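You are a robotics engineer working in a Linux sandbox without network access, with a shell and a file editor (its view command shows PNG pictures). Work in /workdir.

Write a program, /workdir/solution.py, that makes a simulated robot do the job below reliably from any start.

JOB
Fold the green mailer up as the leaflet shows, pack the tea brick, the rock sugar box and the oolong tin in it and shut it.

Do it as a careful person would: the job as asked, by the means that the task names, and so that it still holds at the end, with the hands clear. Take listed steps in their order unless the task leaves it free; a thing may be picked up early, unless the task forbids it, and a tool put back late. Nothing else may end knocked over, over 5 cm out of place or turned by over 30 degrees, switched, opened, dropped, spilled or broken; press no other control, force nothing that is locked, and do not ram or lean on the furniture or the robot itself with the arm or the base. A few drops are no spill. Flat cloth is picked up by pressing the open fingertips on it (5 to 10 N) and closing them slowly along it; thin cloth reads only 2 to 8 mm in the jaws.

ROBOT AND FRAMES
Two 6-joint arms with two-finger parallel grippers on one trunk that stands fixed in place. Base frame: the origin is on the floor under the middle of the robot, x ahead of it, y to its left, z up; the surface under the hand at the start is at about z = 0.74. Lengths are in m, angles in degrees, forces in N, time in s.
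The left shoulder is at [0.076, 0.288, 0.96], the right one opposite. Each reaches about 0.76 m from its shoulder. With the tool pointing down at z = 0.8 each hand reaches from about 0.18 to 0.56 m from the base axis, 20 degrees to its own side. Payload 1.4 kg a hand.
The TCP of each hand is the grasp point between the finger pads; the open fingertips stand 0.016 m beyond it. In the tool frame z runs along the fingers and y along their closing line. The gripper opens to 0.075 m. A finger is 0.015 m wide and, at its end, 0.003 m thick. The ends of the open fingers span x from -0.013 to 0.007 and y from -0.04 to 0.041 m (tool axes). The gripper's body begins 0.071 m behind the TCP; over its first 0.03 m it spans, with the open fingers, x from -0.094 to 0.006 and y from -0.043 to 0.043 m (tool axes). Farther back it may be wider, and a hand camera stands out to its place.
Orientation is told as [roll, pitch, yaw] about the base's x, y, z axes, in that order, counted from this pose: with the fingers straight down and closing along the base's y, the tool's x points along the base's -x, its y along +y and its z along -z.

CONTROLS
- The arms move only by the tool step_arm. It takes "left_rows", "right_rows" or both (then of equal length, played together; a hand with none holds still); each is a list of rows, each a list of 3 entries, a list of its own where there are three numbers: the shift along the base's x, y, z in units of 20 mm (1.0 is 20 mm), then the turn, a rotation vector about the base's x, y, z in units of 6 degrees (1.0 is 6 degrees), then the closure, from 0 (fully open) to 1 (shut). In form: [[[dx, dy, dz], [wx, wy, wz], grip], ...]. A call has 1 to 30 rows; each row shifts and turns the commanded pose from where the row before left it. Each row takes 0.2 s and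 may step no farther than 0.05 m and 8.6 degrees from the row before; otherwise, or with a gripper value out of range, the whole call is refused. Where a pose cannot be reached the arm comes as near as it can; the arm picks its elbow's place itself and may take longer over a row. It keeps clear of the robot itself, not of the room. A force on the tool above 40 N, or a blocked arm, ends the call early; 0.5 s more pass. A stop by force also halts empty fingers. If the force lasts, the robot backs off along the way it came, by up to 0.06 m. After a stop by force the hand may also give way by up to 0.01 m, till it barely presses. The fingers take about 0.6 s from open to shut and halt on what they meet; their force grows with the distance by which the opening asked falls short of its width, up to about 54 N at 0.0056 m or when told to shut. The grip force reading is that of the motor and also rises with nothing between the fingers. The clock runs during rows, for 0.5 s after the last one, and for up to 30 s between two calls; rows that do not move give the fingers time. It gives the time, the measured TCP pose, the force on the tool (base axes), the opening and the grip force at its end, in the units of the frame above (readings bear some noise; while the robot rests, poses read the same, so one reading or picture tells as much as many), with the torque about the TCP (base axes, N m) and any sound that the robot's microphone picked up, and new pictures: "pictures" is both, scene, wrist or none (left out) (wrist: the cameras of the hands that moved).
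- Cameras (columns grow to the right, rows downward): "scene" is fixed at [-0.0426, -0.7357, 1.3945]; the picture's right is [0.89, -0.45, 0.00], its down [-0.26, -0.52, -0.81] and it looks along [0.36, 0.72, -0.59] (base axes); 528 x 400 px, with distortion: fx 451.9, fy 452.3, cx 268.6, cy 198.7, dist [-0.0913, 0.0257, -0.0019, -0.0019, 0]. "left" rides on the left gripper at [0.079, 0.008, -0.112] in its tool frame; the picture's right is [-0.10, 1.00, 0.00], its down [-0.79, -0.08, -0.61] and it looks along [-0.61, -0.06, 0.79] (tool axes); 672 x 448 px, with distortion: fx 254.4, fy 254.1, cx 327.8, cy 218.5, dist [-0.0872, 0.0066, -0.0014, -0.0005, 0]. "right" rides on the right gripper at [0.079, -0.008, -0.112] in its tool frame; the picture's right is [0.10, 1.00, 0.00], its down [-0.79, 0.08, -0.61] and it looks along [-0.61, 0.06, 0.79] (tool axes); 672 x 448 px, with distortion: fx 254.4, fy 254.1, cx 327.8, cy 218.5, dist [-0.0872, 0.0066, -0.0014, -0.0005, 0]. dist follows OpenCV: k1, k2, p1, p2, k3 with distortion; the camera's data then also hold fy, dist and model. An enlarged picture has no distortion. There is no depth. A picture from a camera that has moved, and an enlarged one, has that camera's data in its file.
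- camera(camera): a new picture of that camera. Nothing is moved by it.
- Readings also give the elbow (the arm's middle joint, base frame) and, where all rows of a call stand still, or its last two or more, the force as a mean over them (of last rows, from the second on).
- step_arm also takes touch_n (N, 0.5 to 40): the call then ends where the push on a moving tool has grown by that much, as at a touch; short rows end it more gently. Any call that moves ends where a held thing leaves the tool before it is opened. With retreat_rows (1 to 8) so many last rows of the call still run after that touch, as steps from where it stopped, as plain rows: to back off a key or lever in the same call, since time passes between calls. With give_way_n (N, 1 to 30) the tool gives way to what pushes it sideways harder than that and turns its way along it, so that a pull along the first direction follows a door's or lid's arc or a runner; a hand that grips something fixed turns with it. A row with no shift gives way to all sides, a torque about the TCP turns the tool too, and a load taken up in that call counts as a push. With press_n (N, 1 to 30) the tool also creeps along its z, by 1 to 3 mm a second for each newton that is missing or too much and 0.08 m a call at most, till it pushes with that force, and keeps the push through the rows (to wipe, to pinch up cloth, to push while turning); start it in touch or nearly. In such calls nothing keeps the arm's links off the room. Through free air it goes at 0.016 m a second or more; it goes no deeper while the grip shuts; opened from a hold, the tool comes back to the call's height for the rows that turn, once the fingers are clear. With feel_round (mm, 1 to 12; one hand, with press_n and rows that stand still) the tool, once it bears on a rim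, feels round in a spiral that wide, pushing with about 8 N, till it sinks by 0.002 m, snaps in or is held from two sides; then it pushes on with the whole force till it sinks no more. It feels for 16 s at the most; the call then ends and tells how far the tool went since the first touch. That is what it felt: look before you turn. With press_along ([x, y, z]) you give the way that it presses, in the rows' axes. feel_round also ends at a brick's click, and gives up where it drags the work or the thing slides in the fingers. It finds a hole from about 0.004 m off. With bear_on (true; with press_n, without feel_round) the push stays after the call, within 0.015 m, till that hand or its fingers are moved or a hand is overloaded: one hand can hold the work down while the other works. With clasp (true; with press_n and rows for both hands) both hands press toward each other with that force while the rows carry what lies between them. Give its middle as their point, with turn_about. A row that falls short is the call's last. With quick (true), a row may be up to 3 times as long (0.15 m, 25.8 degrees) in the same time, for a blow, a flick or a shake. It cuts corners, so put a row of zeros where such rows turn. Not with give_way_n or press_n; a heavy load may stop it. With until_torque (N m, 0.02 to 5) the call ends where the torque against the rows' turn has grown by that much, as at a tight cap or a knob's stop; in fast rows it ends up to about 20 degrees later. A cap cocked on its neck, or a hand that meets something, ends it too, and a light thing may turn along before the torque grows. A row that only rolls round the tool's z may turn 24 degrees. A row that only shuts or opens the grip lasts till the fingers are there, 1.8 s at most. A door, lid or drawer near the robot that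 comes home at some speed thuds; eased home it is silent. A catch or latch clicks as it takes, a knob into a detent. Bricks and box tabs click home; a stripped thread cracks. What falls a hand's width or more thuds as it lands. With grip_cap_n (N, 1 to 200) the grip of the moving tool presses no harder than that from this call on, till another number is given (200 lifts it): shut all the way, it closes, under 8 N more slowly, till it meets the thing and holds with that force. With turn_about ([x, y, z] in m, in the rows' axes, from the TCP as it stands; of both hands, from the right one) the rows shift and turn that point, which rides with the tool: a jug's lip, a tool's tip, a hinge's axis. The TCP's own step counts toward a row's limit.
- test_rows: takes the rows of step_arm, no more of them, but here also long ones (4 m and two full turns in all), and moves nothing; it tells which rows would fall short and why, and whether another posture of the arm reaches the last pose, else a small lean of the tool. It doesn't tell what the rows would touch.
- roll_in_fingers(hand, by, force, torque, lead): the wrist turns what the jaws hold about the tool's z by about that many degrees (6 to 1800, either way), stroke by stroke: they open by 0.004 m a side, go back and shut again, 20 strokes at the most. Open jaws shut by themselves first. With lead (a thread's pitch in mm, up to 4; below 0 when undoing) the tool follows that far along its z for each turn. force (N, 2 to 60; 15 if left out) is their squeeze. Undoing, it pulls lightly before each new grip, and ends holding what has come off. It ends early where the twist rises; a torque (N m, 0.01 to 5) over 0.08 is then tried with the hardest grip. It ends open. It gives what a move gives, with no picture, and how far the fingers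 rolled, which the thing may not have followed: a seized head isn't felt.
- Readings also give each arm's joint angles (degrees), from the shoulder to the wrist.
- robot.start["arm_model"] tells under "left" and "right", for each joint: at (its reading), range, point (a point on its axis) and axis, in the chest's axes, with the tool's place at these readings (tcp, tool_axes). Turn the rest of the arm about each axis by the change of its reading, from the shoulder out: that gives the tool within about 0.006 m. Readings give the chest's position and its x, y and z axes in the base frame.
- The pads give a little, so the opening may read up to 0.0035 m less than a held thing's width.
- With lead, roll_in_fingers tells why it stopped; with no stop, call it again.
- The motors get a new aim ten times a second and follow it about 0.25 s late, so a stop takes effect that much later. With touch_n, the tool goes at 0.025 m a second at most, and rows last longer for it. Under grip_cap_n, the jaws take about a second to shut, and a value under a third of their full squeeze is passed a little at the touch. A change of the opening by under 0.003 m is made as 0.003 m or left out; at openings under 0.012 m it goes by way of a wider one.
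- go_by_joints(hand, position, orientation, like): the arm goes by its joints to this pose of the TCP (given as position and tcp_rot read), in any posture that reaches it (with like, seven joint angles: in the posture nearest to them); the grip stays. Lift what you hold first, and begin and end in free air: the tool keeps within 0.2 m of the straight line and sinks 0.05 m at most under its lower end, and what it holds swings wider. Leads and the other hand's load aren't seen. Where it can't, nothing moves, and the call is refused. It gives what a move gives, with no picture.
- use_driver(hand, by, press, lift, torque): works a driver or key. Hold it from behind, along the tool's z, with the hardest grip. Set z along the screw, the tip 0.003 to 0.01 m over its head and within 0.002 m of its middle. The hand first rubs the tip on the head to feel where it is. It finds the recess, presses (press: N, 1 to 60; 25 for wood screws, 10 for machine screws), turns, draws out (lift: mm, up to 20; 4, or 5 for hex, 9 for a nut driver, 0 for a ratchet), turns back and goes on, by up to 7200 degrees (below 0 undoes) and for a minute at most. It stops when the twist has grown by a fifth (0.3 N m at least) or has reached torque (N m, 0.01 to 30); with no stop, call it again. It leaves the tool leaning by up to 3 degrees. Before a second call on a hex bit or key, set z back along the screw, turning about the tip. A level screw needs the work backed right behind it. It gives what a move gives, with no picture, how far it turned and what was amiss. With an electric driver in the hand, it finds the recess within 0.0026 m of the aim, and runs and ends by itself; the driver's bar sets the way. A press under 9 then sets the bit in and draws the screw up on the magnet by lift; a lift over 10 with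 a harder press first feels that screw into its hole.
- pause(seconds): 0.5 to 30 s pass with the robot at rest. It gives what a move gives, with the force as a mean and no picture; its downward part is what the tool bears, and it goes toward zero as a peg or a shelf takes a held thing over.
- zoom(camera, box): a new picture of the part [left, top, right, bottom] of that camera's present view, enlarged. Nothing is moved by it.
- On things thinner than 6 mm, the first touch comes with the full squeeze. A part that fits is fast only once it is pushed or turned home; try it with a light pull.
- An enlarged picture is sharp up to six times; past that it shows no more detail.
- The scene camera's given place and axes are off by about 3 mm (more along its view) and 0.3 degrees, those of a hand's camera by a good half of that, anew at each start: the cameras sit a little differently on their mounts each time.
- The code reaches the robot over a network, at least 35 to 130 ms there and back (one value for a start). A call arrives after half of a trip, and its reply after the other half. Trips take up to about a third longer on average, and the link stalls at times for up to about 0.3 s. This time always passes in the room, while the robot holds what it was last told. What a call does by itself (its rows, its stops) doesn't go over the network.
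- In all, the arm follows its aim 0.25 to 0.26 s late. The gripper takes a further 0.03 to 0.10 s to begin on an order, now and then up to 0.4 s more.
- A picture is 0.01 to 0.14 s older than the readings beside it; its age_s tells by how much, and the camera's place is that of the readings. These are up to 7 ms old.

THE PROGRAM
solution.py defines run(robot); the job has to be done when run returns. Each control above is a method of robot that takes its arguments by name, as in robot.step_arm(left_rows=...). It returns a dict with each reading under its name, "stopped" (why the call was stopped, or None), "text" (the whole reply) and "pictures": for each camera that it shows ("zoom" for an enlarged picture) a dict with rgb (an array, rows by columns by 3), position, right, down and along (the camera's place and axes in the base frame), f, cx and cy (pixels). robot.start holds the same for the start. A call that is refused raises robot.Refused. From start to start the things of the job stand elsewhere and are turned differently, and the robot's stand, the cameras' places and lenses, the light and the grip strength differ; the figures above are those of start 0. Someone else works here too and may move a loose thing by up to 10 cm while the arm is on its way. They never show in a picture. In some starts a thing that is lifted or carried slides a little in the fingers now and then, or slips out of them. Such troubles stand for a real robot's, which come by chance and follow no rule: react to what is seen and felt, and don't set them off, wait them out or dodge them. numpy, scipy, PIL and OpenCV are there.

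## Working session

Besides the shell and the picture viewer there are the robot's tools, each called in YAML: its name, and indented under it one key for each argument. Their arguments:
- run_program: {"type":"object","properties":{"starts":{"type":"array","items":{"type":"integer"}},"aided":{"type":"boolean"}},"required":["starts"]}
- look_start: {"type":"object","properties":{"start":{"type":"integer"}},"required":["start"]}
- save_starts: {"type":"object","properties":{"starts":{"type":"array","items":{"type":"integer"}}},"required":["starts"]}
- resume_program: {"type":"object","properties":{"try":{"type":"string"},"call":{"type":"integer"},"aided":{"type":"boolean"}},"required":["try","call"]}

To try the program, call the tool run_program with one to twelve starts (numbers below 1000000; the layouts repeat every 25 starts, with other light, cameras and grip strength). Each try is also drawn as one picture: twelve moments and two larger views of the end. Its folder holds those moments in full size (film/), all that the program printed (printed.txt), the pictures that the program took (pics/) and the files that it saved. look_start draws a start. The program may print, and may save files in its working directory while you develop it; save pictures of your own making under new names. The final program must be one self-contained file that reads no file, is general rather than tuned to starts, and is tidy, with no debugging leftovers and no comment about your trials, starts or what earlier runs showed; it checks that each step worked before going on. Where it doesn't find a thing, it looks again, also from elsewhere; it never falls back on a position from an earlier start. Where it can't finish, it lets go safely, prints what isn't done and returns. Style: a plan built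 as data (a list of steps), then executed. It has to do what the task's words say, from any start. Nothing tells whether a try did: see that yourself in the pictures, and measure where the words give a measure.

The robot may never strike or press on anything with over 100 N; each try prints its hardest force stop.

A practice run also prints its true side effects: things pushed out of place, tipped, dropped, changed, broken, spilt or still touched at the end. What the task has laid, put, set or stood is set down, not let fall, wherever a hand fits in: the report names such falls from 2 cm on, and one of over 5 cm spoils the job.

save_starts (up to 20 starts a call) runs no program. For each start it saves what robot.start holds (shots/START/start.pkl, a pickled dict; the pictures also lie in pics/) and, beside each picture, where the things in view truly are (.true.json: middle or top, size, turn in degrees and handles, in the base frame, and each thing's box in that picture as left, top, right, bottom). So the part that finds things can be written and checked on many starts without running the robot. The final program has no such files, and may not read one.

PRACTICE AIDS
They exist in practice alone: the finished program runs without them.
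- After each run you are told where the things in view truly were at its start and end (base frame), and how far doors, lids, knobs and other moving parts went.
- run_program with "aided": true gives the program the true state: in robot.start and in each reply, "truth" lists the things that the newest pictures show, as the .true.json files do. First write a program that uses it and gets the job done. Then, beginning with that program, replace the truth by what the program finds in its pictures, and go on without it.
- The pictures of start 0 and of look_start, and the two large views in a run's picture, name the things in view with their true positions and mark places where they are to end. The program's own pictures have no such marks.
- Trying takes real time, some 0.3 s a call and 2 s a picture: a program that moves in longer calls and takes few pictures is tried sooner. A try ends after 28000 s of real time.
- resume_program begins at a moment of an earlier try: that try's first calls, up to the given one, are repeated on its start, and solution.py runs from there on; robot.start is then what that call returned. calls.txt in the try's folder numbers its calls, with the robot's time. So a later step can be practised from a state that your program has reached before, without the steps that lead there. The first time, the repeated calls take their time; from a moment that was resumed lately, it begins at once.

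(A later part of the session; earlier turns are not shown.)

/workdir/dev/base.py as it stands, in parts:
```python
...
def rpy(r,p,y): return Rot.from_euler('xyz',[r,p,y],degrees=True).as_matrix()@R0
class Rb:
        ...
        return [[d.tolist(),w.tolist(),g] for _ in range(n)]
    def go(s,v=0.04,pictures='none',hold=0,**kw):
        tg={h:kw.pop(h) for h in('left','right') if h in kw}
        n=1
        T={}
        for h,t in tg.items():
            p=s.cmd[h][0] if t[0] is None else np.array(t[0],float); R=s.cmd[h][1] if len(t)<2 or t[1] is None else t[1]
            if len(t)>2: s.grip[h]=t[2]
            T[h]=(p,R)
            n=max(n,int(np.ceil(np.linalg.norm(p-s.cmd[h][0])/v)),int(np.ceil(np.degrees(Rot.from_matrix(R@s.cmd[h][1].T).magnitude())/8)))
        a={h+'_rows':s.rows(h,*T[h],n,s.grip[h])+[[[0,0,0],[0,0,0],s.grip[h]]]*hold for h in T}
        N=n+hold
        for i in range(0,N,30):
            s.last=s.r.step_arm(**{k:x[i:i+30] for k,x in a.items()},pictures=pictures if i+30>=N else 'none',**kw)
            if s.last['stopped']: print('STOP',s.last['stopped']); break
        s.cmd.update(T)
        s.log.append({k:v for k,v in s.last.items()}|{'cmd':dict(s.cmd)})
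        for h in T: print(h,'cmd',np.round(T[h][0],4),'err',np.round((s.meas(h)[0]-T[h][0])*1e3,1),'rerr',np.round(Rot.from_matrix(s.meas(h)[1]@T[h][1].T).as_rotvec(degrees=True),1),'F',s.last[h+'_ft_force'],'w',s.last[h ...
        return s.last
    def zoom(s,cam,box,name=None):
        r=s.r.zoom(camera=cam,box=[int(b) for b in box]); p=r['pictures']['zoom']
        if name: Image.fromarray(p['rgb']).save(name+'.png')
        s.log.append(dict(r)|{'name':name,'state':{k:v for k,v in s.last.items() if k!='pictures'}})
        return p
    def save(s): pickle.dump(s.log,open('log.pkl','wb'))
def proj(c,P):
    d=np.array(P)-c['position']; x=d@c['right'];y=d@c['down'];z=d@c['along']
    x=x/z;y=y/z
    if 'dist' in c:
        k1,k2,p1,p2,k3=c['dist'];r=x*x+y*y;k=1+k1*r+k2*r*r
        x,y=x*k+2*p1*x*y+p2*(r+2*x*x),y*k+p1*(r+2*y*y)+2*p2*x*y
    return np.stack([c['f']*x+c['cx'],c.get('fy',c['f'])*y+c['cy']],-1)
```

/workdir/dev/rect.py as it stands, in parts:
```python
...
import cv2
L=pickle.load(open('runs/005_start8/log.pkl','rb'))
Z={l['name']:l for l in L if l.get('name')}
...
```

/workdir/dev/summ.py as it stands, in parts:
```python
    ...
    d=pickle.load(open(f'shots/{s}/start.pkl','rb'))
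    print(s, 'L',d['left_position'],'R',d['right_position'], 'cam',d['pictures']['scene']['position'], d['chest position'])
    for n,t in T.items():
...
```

View /workdir/view/flat.png

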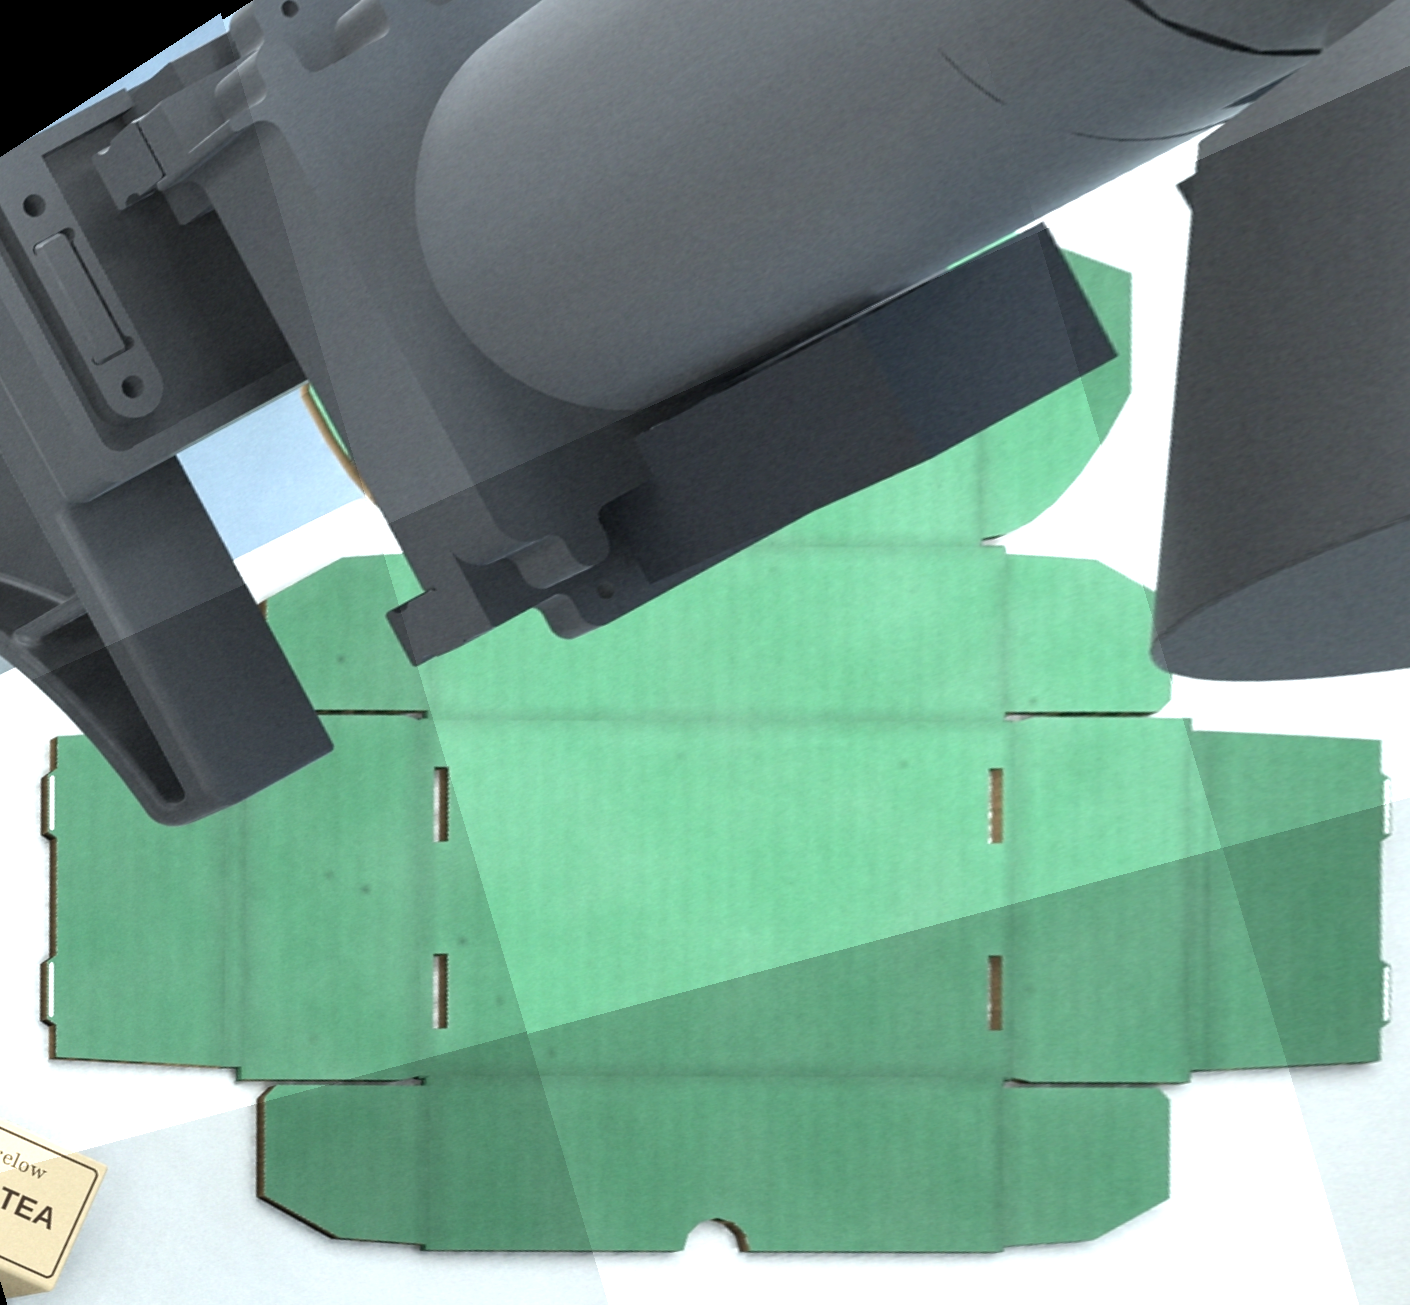

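View /workdir/view/a.png

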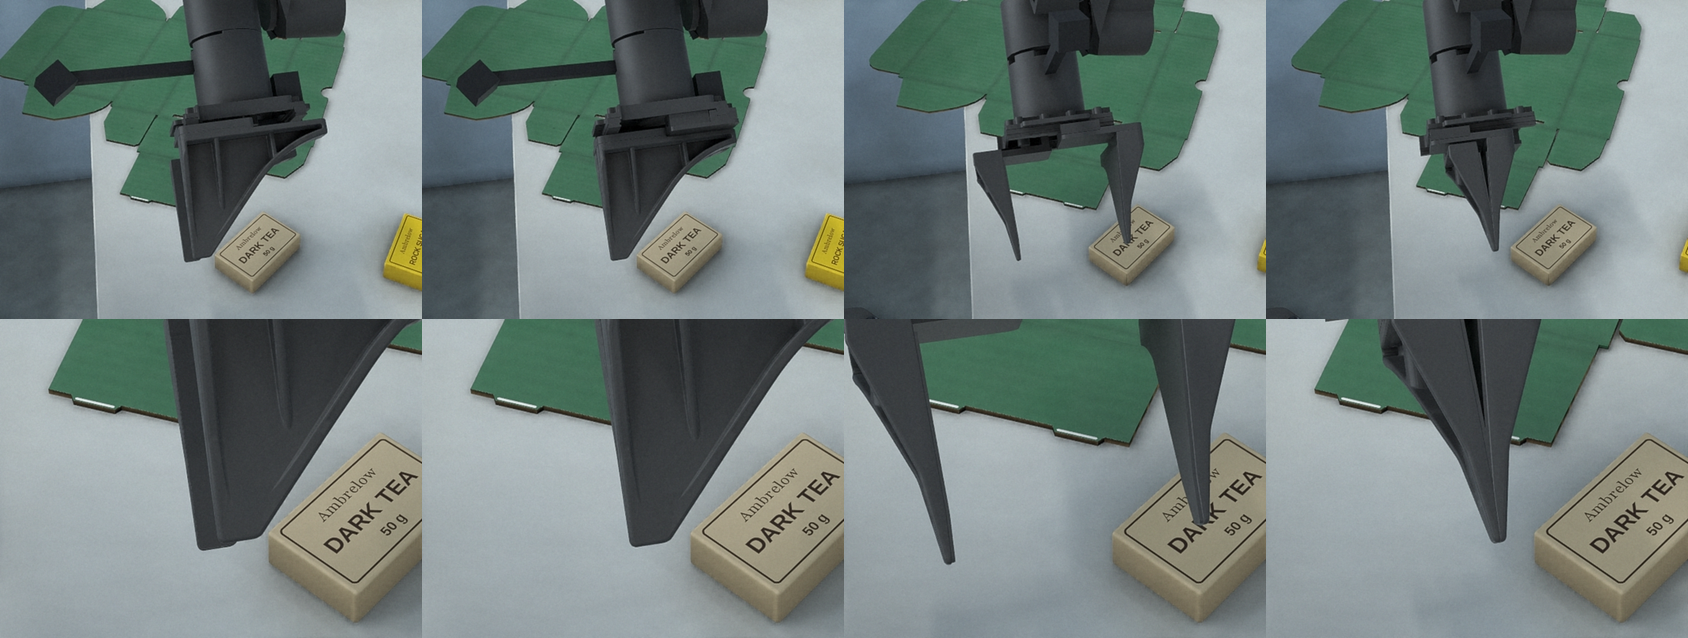

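```bash
cd /workdir; cat > dev/rect2.py <<'E'
import sys; sys.path.insert(0,'dev')
from base import *
import cv2
L=pickle.load(open('runs/005_start8/log.pkl','rb'))
Z={l['name']:l for l in L if l.get('name')}
outs=[]
for n,ax,off,rng in (('g1',0,-0.005,(-125,105)),('g3',1,0.006,(-60,60)),('g2',1,0.006,(-80,80))):
    l=Z[n];c=l['pictures']['zoom'];p=np.array(l['state']['right_position']);R=rpy(*l['state']['right_tcp_rot'])
    s=3
    A,B=np.meshgrid(np.arange(rng[0]*s,rng[1]*s)/s/1e3,np.arange(-160*s,30*s)/s/1e3)
    T=np.zeros(A.shape+(3,));T[...,ax]=A;T[...,1-ax]=off;T[...,2]=B
    u=proj(c,T@R.T+p).astype(np.float32)
    im=np.clip(cv2.remap(c['rgb'],u[...,0],u[...,1],cv2.INTER_LINEAR)*1.8,0,255).astype(np.uint8)
    for v in range(-160,110,20):
        if rng[0]<=v<rng[1]:
            cv2.line(im,((v-rng[0])*s,0),((v-rng[0])*s,600),(255,0,0),1);cv2.putText(im,str(v),((v-rng[0])*s,10),0,0.4,(255,255,0))
        cv2.line(im,(0,(v+160)*s),(900,(v+160)*s),(255,0,0),1);cv2.putText(im,str(v),(0,(v+160)*s),0,0.4,(255,255,0))
    outs.append(im)
Image.fromarray(np.hstack(outs)).save('view/a.png')
E
python3 dev/rect2.py
cat > dev/e3.py <<'E'
def run(robot):
    b=Rb(robot); sc=robot.start['pictures']['scene']
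    b.go(left=([0.25,0.5,1.0],rpy(0,0,0)),right=([0.62,-0.5,1.1],rpy(0,-40,0)))
    b.go(right=([0.25,-0.6,1.0],rpy(0,0,-50)))
    b.go(right=([0.05,-0.6,1.0],rpy(0,0,-90)))
    u=proj(sc,[0.44,0,0.74])
    i=0
    for du in (-80,0,80):
        for dv in (-60,0,60):
            b.zoom('scene',[u[0]+du-50,u[1]+dv-38,u[0]+du+50,u[1]+dv+38],f't{i}'); i+=1
    b.save()
E
cat dev/base.py dev/e3.py > solution.py
```

```text
(no output)
```

View /workdir/view/a.png

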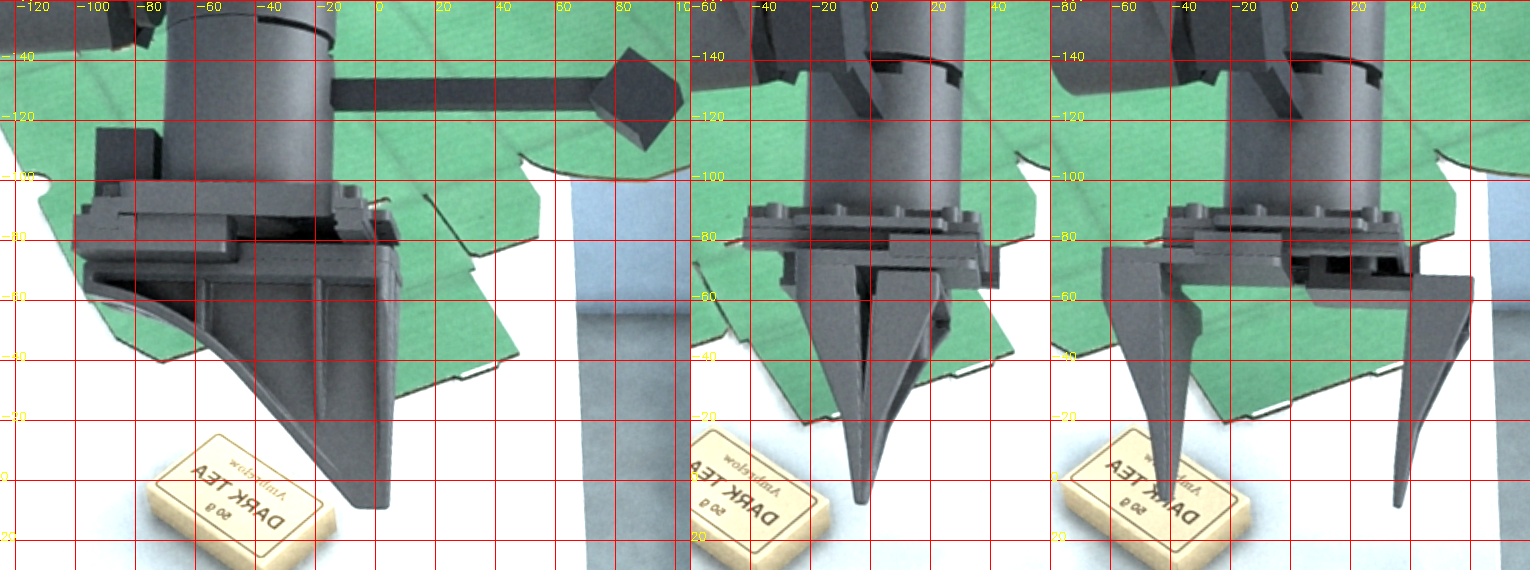

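run_program:
  starts: [8]
  aided: true

```text
start 8: the program ran to its end; ended at 8 s after 12 calls; force stops 0; side effects: none; picture: runs/006_start8/film.png
truly, at the start (base frame, m): green mailer middle [0.512, -0.031, 0.741], turned 64.0 degrees; tea brick middle [0.487, -0.304, 0.749], turned 40.0 degrees; green mailer inside top [0.509, -0.03, 0.743], turned 64.0 degrees; rock sugar box middle [0.629, -0.33, 0.75], turned 55.0 degrees; oolong tin middle [0.509, 0.254, 0.75], turned 13.0 degrees; green mailer tuck flap middle [0.282, 0.083, 0.741], turned to -0.0 degrees (shut 90.0, open 0.0); green mailer lid middle [0.356, 0.046, 0.741], turned to -0.0 degrees (shut 90.0, open 0.0); green mailer left lid wing middle [0.307, -0.05, 0.741], turned to 0.0 degrees (shut 90.0, open 0.0); green mailer left inner wall middle [0.427, -0.203, 0.741], turned to 0.0 degrees (shut 90.0, open 0.0); green mailer right lid wing middle [0.403, 0.144, 0.741], turned to 0.0 degrees (shut 90.0, open 0.0); green mailer back wall middle [0.433, 0.008, 0.741], turned to -0.0 degrees (shut 90.0, open 0.0); green mailer left wall top middle [0.441, -0.175, 0.741], turned to 0.0 degrees (shut 90.0, open 0.0); green mailer left back ear middle [0.381, -0.101, 0.741], turned to 0.0 degrees (shut 90.0, open 0.0); green mailer left outer wall middle [0.455, -0.146, 0.741], turned to -0.0 degrees (shut 90.0, open 0.0); green mailer right back ear middle [0.488, 0.116, 0.741], turned to 0.0 degrees (shut 90.0, open 0.0); green mailer left front ear middle [0.536, -0.178, 0.741], turned to -0.0 degrees (shut 90.0, open 0.0)
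truly, at the end (base frame, m): green mailer middle [0.512, -0.031, 0.741], turned 64.0 degrees; tea brick middle [0.487, -0.304, 0.749], turned 40.0 degrees; green mailer inside top [0.509, -0.03, 0.743], turned 64.0 degrees; rock sugar box middle [0.629, -0.33, 0.75], turned 55.0 degrees; oolong tin middle [0.509, 0.254, 0.75], turned 13.0 degrees; green mailer right lid wing middle [0.403, 0.144, 0.741], turned to 0.0 degrees (shut 90.0, open 0.0); green mailer tuck flap middle [0.282, 0.083, 0.741], turned to -0.0 degrees (shut 90.0, open 0.0); green mailer lid middle [0.356, 0.046, 0.741], turned to -0.0 degrees (shut 90.0, open 0.0); green mailer right back ear middle [0.488, 0.116, 0.741], turned to 0.0 degrees (shut 90.0, open 0.0)
truly, parts that move: green mailer tuck flap turns from 90 (shut) to 0 (open) degrees: -0 at the start, -0 to -0 on the way, -0 at the end; green mailer lid turns from 90 (shut) to 0 (open) degrees: -0 at the start, -0 to -0 on the way, -0 at the end; green mailer left lid wing turns from 90 (shut) to 0 (open) degrees: 0 at the start, 0 to 0 on the way, 0 at the end; green mailer left inner wall turns from 90 (shut) to 0 (open) degrees: 0 at the start, 0 to 0 on the way, 0 at the end; green mailer right lid wing turns from 90 (shut) to 0 (open) degrees: 0 at the start, 0 to 0 on the way, 0 at the end; green mailer back wall turns from 90 (shut) to 0 (open) degrees: -0 at the start, -0 to -0 on the way, -0 at the end; green mailer left wall top turns from 90 (shut) to 0 (open) degrees: 0 at the start, 0 to 0 on the way, 0 at the end; green mailer left back ear turns from 90 (shut) to 0 (open) degrees: 0 at the start, 0 to 0 on the way, 0 at the end
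left cmd [0.25 0.5  1.  ] err [   5.9 -140.7   -8.1] rerr [0.7 0.2 0.1] F [-0.6, -0.4, 0.5] w 0.075
right cmd [ 0.62 -0.5   1.1 ] err [-104.5   91.5  -32.1] rerr [-0.2 14.  -0.2] F [-1.0, 0.2, 0.4] w 0.075
right cmd [ 0.25 -0.6   1.  ] err [-100.9   88.7  -34.5] rerr [10.7  9.2 -0.1] F [-0.2, -0.2, 0.3] w 0.075
right cmd [ 0.05 -0.6   1.  ] err [-104.9   87.2  -36.7] rerr [13.9 -0.1 -0. ] F [0.7, 2.4, -0.3] w 0.075
```

```bash
cd /workdir; sed -i 's/005_start8/006_start8/; s/out\*1.6/out*1.25/' dev/rect.py; python3 dev/rect.py
```

```text
(no output)
```

View /workdir/view/flat.png

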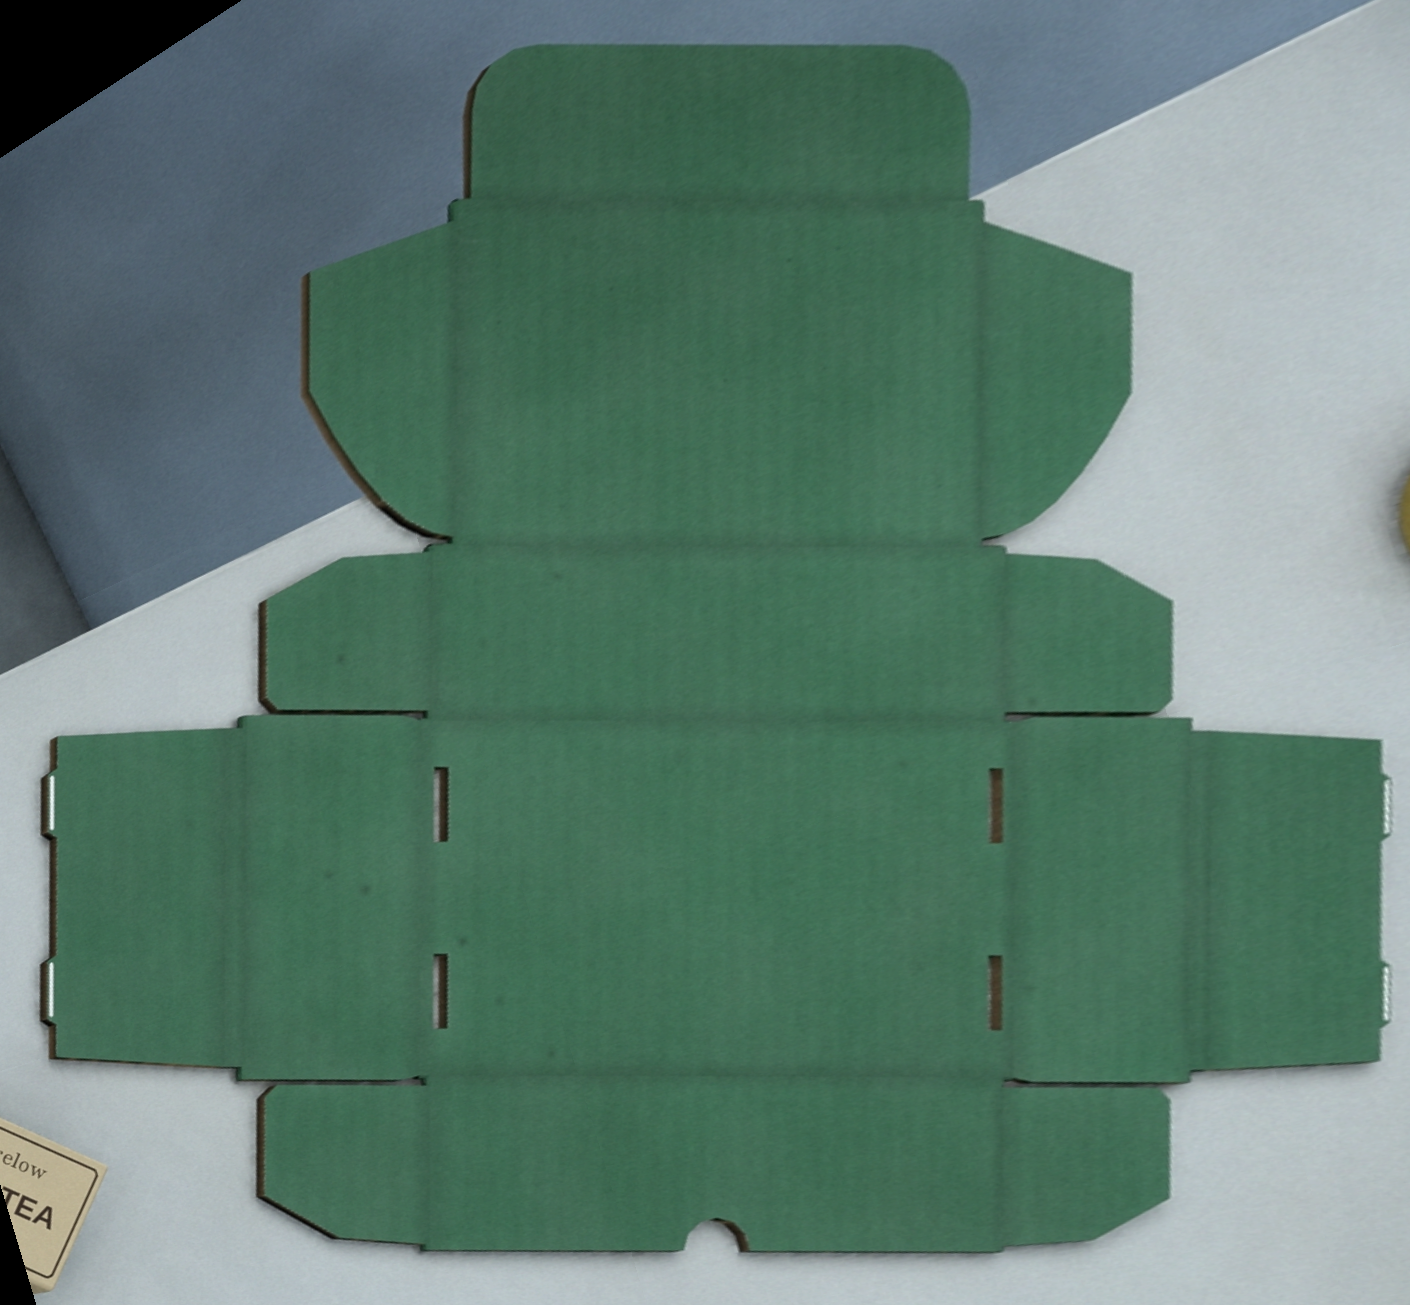

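```bash
cd /workdir; cat > dev/kin0.py <<'E'
import pickle,numpy as np
from scipy.spatial.transform import Rotation as Rot
np.set_printoptions(precision=4,suppress=True)
for h in ('left','right'):
  A=[]
  for s in range(25):
    m=pickle.load(open(f'shots/{s}/start.pkl','rb'))['arm_model'][h]
    idx=[0,1,3,4,5,6]
    P=np.array(m['point'])[idx];W=np.array(m['axis'])[idx];q=np.array(m['at'])[idx]
    tcp=np.array(m['tcp']);T=np.array(m['tool_axes'])
    q0=np.array([0,0,90,90,90,0])
    for j in range(6):
        R=Rot.from_rotvec(W[j]/np.linalg.norm(W[j])*(q0[j]-q[j]),degrees=True).as_matrix()
        P[j+1:]=(P[j+1:]-P[j])@R.T+P[j];W[j+1:]=W[j+1:]@R.T;tcp=R@(tcp-P[j])+P[j];T=T@R.T
    A.append(np.vstack([P,W,tcp,T]))
  A=np.array(A);print(h);print(np.hstack([A.mean(0),A.std(0)]))
for c in ('left','right','scene'):
  for s in range(0,25,5):
    d=pickle.load(open(f'shots/{s}/start.pkl','rb'));p=d['pictures'][c]
    if c!='scene':
        R=Rot.from_euler('xyz',d[c+'_tcp_rot'],degrees=True).as_matrix()@np.diag([-1,1,-1])
        print(c,R.T@(p['position']-d[c+'_position']),R.T@p['along'],R.T@p['right'],p['f'],p['cx'],p['cy'],p['dist'][:2],p['rgb'].shape)
    else: print(p['f'],p['rgb'].shape)
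E
python3 dev/kin0.py
```

```text
left
[[ 0.06    0.3    -0.0409  0.      0.      0.    ]
 [ 0.08    0.3     0.      0.      0.      0.    ]
 [ 0.08    0.3     0.264   0.      0.      0.    ]
 [ 0.325   0.3     0.324   0.      0.      0.    ]
 [ 0.3645  0.3     0.25    0.      0.      0.    ]
 [ 0.325   0.3     0.2147  0.      0.      0.    ]
 [ 0.      0.     -1.      0.      0.      0.    ]
 [ 0.      1.      0.      0.0001  0.      0.    ]
 [ 0.      1.     -0.      0.0001  0.      0.    ]
 [ 0.      1.     -0.      0.0001  0.      0.    ]
 [ 1.     -0.      0.      0.      0.0001  0.0001]
 [-0.      0.      1.      0.0001  0.0001  0.    ]
 [ 0.281   0.3     0.0837  0.      0.      0.    ]
 [-1.     -0.     -0.      0.      0.0001  0.0001]
 [-0.      1.     -0.      0.0001  0.      0.0001]
 [ 0.     -0.     -1.      0.0001  0.0001  0.    ]]
right
[[ 0.06   -0.3    -0.0409  0.      0.      0.    ]
 [ 0.08   -0.3    -0.      0.      0.      0.    ]
 [ 0.08   -0.3     0.264   0.      0.      0.    ]
 [ 0.325  -0.3     0.324   0.      0.      0.    ]
 [ 0.3645 -0.3     0.25    0.      0.      0.    ]
 [ 0.325  -0.3     0.2147  0.      0.      0.    ]
 [ 0.      0.      1.      0.      0.      0.    ]
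 [ 0.      1.      0.      0.      0.      0.    ]
 [ 0.      1.      0.      0.      0.      0.    ]
 [ 0.      1.      0.      0.      0.      0.    ]
 [-1.      0.      0.      0.      0.      0.0001]
 [-0.      0.     -1.      0.0001  0.0001  0.    ]
 [ 0.281  -0.3     0.0837  0.      0.      0.    ]
 [-1.      0.      0.      0.      0.0001  0.0001]
 [ 0.      1.      0.      0.0001  0.      0.0001]
 [-0.      0.     -1.      0.0001  0.0001  0.    ]]
left [ 0.0788  0.0081 -0.1127] [-0.6086 -0.0592  0.7914] [-0.097   0.9952 -0.0003] 254.4 327.8 218.5 [-0.0872  0.0066] (448, 672, 3)
left [ 0.079   0.0081 -0.1126] [-0.6082 -0.0609  0.7915] [-0.0984  0.9951  0.0009] 254.4 327.8 218.5 [-0.0872  0.0066] (448, 672, 3)
left [ 0.0791  0.0075 -0.1127] [-0.6084 -0.0592  0.7913] [-0.0989  0.9951 -0.0015] 254.4 327.8 218.5 [-0.0872  0.0066] (448, 672, 3)
left [ 0.079   0.0076 -0.1125] [-0.609  -0.0602  0.7909] [-0.0971  0.9953  0.001 ] 254.4 327.8 218.5 [-0.0872  0.0066] (448, 672, 3)
left [ 0.0791  0.0075 -0.1125] [-0.6085 -0.0586  0.7914] [-0.0962  0.9954 -0.0003] 254.4 327.8 218.5 [-0.0872  0.0066] (448, 672, 3)
right [ 0.0791 -0.0071 -0.1129] [-0.6084  0.0606  0.7913] [ 0.0981  0.9952 -0.001 ] 254.4 327.8 218.5 [-0.0872  0.0066] (448, 672, 3)
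right [ 0.0795 -0.0085 -0.1129] [-0.6092  0.0598  0.7908] [0.0975 0.9952 0.    ] 254.4 327.8 218.5 [-0.0872  0.0066] (448, 672, 3)
right [ 0.08   -0.0078 -0.1129] [-0.6091  0.0597  0.7908] [ 0.0964  0.9954 -0.0009] 254.4 327.8 218.5 [-0.0872  0.0066] (448, 672, 3)
right [ 0.0792 -0.0088 -0.1126] [-0.6094  0.0592  0.7906] [0.0975 0.9952 0.0008] 254.4 327.8 218.5 [-0.0872  0.0066] (448, 672, 3)
right [ 0.079  -0.0085 -0.113 ] [-0.6084  0.0606  0.7913] [ 0.0988  0.9951 -0.0002] 254.4 327.8 218.5 [-0.0872  0.0066] (448, 672, 3)
451.9 (400, 528, 3)
490.0 (400, 528, 3)
447.4 (400, 528, 3)
490.0 (400, 528, 3)
442.2 (400, 528, 3)
```

```bash
cd /workdir; cat > dev/kin.py <<'E'
import numpy as np, json, pickle, cv2, time
from scipy.spatial.transform import Rotation as Rot
from scipy.optimize import least_squares
from scipy import ndimage
from PIL import Image
np.set_printoptions(precision=1,suppress=True,linewidth=200)
HANDS=('left','right')
SIDE={'left':1.,'right':-1.}
R0=np.diag([-1.,1,-1])
def rotv(v):
    return cv2.Rodrigues(np.radians(np.asarray(v,float)))[0]
def logr(R): return Rot.from_matrix(R).as_rotvec(degrees=True)
def Rx(a): return rotv([a,0,0])
def Ry(a): return rotv([0,a,0])
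def Rz(a): return rotv([0,0,a])
def rpy(r,p,y): return Rz(y)@Ry(p)@Rx(r)@R0
def pose(p,R=np.eye(3)):
    T=np.eye(4);T[:3,:3]=R;T[:3,3]=p;return T
def inv(T): return pose(-T[:3,:3].T@T[:3,3],T[:3,:3].T)
def app(T,P): return np.asarray(P,float)@T[:3,:3].T+T[:3,3]
QLO=np.array([-148,-88,2,-88,2,-118.]);QHI=np.array([173,118,175,88,178,118.])
def frames(h,q):
    s=SIDE[h]
    F=[pose([60,300*s,960],Rz(-s*q[0]))]
    for p,R in (([20,0,0],Ry(q[1])),([0,0,264],Ry(q[2]-90)),([245,0,60],Ry(q[3]-90)),([0,0,-74],Rx(s*(q[4]-90))),([0,0,0],Rz(s*q[5])),([-44,0,-166.3],R0)):
        F.append(F[-1]@pose(p,R))
    return F
def fk(h,q): return frames(h,q)[-1]
def ik(h,T):
    s=SIDE[h];R=T[:3,:3]
    W=app(T,[-44,0,-166.3])-[60,300*s,960]
    a=np.degrees(np.arctan2(W[1],W[0]))
    M=Rz(-a)@R@R0
    phi=np.arctan2(M[0,2],M[2,2]); d5=np.degrees(np.arcsin(np.clip(-M[1,2],-1,1))); d6=np.degrees(np.arctan2(M[1,0],M[1,1]))
    u=np.hypot(W[0],W[1])-20+74*np.sin(phi); w=W[2]+74*np.cos(phi)
    l2=np.hypot(245,60);r=np.hypot(u,w)
    c=(r*r-264**2-l2**2)/(2*264*l2)
    e=np.arccos(np.clip(c,-1,1))
    q2=np.degrees(np.arctan2(u,w)-np.arctan2(l2*np.sin(e),264+l2*np.cos(e)))
    q3=np.degrees(e+np.arctan2(60,245))
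    q=np.array([-s*a,q2,q3,np.degrees(phi)+180-q2-q3,90+s*d5,s*d6])
    m=min((q-QLO).min(),(QHI-q).min(),(516-r)/2)
    return q,m
def joints(rep,h): return np.array(rep[h+'_joint angles'])[[0,1,3,4,5,6]]
def meas(rep,h): return pose(np.array(rep[h+'_position'])*1e3,rpy(*rep[h+'_tcp_rot']))
def campose(c):
    R=np.array([c['right'],c['down'],c['along']]).T
    U,_,V=np.linalg.svd(R)
    return pose(np.array(c['position'])*1e3,U@V)
def pix(c,Pc):
    z=np.maximum(Pc[...,2],1.);x=Pc[...,0]/z;y=Pc[...,1]/z
    if c.get('dist') is not None:
        k1,k2,p1,p2,k3=c['dist'];r=np.minimum(x*x+y*y,3.5);k=1+k1*r+k2*r*r
        x,y=x*k+2*p1*x*y+p2*(r+2*x*x),y*k+p1*(r+2*y*y)+2*p2*x*y
    return np.stack([c['f']*x+c['cx'],c.get('fy',c['f'])*y+c['cy']],-1)
HALF=[(0,-107),(7,-109.5),(10.5,-117.6),(94.8,-117.6),(94.8,-116),(125.5,-114),(150.6,-99.5),(150.6,-66),(147,-63),(120,-62.5),(120,-60.5),(157.4,-60.5),(157.4,-56.8),(220.7,-53.3),
 (220.7,53.3),(157.4,56.8),(157.4,60.5),(120,60.5),(120,62.5),(147,63),(150.8,66),(150.8,99),(126.5,113),(96,115),(96,117.3),(88,118),(93.8,120.3),(105.5,126),(113,131.7),(127,149),(137.3,168.3),(137.3,208.3),(88.5,225.7),(88.5,232.4),(83.3,232.6),(83.3,262),(80,273),(72,281.5),(60.5,284.3),(0,284.3)]
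OUT=np.array(HALF+[(-x,y) for x,y in HALF[-2:0:-1]],float)
def outline(step=4):
    P=[];N=[]
    for a,b in zip(OUT,np.roll(OUT,-1,0)):
        L=np.linalg.norm(b-a)
        if L<9: continue
        t=(b-a)/L
        for s in np.arange(3,L-2.5,step):
            p=a+t*s
            if abs(p[0])>218 and 17<abs(p[1])<46: continue
            if 110<abs(p[0])<153 and 59<abs(p[1])<64: continue
            P.append([*p,2.7]);N.append([t[1],-t[0],0])
    return np.array(P),np.array(N)
def green(rgb):
    a=rgb.astype(np.float32);return a[...,1]-0.6*a[...,0]-0.4*a[...,2]
def samp(im,u): return cv2.remap(im,u[...,0].astype(np.float32),u[...,1].astype(np.float32),cv2.INTER_LINEAR,borderMode=cv2.BORDER_CONSTANT,borderValue=np.nan)
def fit_flat(c,T,reach=(25,14,7,4,3)):
    """T: blank->camera"""
    P,N=outline();g=cv2.GaussianBlur(green(c['rgb']),(0,0),0.7);lum=c['rgb'].astype(np.float32).mean(2)
    for r in reach:
        u=pix(c,app(T,P));n=pix(c,app(T,P+N))-u
        t=pix(c,app(T,P+N[:,[1,0,2]]*[-1,1,0]))-u;t/=np.linalg.norm(t,axis=1)[:,None]+1e-9
        n-=t*(n*t).sum(1)[:,None];n/=np.linalg.norm(n,axis=1)[:,None]+1e-9
        s=np.arange(-r-6,r+6.1,0.5)
        U=u[:,None]+s[None,:,None]*n[:,None]
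        G=samp(g,U);Lm=samp(lum,U)
        D=np.nan_to_num(-ndimage.gaussian_filter1d(G,2,axis=1,order=1))
        D[:,:12]=0;D[:,-12:]=0
        k=D.argmax(1).clip(12,len(s)-13);i=np.arange(len(k))
        gi=G[i,k-6];go=G[i,k+6]
        ok=(gi-go>10)&(Lm[i,k+10]>1.1*Lm[i,k-6])&(app(T,P)[:,2]>30)&(k>12)&(k<len(s)-13)
        a,b,cc=D[i,k-1],D[i,k],D[i,k+1]
        off=s[k]+0.25*(a-cc)/np.minimum(a-2*b+cc,-1e-6)
        Q=(u+off[:,None]*n)[ok];Pk=P[ok];nk=n[ok]
        if ok.sum()<20: return None
        f=lambda x:((pix(c,app(T@pose(x[:3],rotv(x[3:])),Pk))-Q)*nk).sum(1)
        o=least_squares(f,np.zeros(6),loss='cauchy',f_scale=max(r/5,0.5))
        T=T@pose(o.x[:3],rotv(o.x[3:]))
    return T,(Pk,Q,nk),np.median(abs(o.fun)),np.linalg.inv(o.jac.T@o.jac+1e-9*np.eye(6))
E
cat > dev/rb.py <<'E'
class Rb:
    def __init__(s,robot):
        s.r=robot; s.last=robot.start; s.log=[]
        s.cmd={h:meas(s.last,h) for h in HANDS}
        s.grip={h:float(np.clip(1-s.last[h+'_gripper_width']/0.075,0,1)) for h in HANDS}
        s.quiet=False
    def rows(s,h,T,n,g):
        A=s.cmd[h]
        d=(T[:3,3]-A[:3,3])/n/20; w=logr(T[:3,:3]@A[:3,:3].T)/n/6
        return [[d.tolist(),w.tolist(),g] for _ in range(n)]
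    def go(s,v=40,pictures='none',hold=0,grip={},**kw):
        tg={h:kw.pop(h) for h in HANDS if h in kw}
        s.grip.update(grip)
        n=1
        for h,T in tg.items():
            n=max(n,int(np.ceil(np.linalg.norm(T[:3,3]-s.cmd[h][:3,3])/v)),int(np.ceil(np.linalg.norm(logr(T[:3,:3]@s.cmd[h][:3,:3].T))/8)))
        a={h+'_rows':s.rows(h,T,n,s.grip[h])+[[[0,0,0],[0,0,0],s.grip[h]]]*hold for h,T in tg.items()}
        N=n+hold;bad=False
        for i in range(0,N,30):
            s.last=s.r.step_arm(**{k:x[i:i+30] for k,x in a.items()},pictures=pictures if i+30>=N else 'none',**kw)
            x=[k+': '+str(v) for k,v in s.last.items() if 'reach' in k]
            if s.last['stopped'] or x: print('STOP',s.last['stopped'],x); bad=True; break
        s.cmd.update({h:meas(s.last,h) for h in tg} if bad else tg)
        s.log.append(dict(s.last)|{'cmd':dict(s.cmd)})
        if not s.quiet:
          for h,T in tg.items(): M=meas(s.last,h);print(h,'cmd',T[:3,3],'err',M[:3,3]-T[:3,3],'rerr',logr(M[:3,:3]@T[:3,:3].T),'F',s.last[h+'_ft_force'],'w',s.last[h+'_gripper_width'])
        return s.last
    def save(s): pickle.dump(s.log,open('log.pkl','wb'))
E
cat > dev/e4.py <<'E'
def run(robot):
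    b=Rb(robot); b.quiet=True
    t=[t for t in robot.start['truth'] if t['name']=='green mailer'][0] if isinstance(robot.start['truth'],list) else [t for t in robot.start['truth']['things'] if t['name']=='green mailer'][0]
    B=pose([t['centre'][0]*1e3,t['centre'][1]*1e3,740],Rz(t['yaw']))
    C=app(B,[0,50,0])
    rng=np.random.default_rng(1)
    park={h:pose([300,SIDE[h]*420,960],rpy(0,0,0)) for h in HANDS}
    b.go(**park)
    for h in HANDS:
        k=0
        while k<22:
            R=Rot.from_rotvec([rng.uniform(-30,30),rng.uniform(-25,25),0],degrees=True).as_matrix()@rpy(0,0,rng.uniform(-100,100)-SIDE[h]*40)
            T=pose([C[0]+rng.uniform(-170,100),C[1]+rng.uniform(-170,170),rng.uniform(800,900)],R)
            q,m=ik(h,T)
            if m<6 or T[0,3]<250 or T[0,3]>580: continue
            cam=app(T,[79,0,-112]);d=C-cam;d/=np.linalg.norm(d)
            if d@(R@[-0.3,0,0.95])<0.93: continue
            A=b.cmd[h]
            w=logr(T[:3,:3]@A[:3,:3].T)
            if min(ik(h,pose(A[:3,3]*(1-s)+T[:3,3]*s,rotv(w*s)@A[:3,:3]))[1] for s in np.linspace(0,1,30))<2: continue
            b.go(**{h:T},hold=2,pictures='wrist');k+=1
        b.go(**{h:pose(b.cmd[h][:3,3]+[0,0,50],b.cmd[h][:3,:3])})
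        b.go(**{h:park[h]})
    b.log.append({'B':B})
    b.save()
E
cat dev/kin.py dev/rb.py dev/e4.py > solution.py; python3 -c "
import sys;sys.path.insert(0,'dev')
from kin import *
d=pickle.load(open('shots/3/start.pkl','rb'))
for h in HANDS: print(joints(d,h),ik(h,meas(d,h)),(fk(h,joints(d,h))-meas(d,h))[:3,3])
q=np.array([20,50,80,40,60,70.])
for h in HANDS: print(ik(h,fk(h,q)))
"
```

```text
[42.9 14.9 87.5 77.9 90.3 43. ] (array([42.9, 14.9, 87.4, 78. , 90.3, 43. ]), np.float64(10.035547629294427)) [-0.1  0.1 -0.4]
[16.  13.6 95.9 70.6 89.7 16.1] (array([16. , 13.5, 96. , 70.6, 89.8, 16.1]), np.float64(17.39088219319048)) [0.5 0.2 0. ]
(array([20., 50., 80., 40., 60., 70.]), np.float64(41.79243891666226))
(array([20., 50., 80., 40., 60., 70.]), np.float64(41.79243891666226))
```

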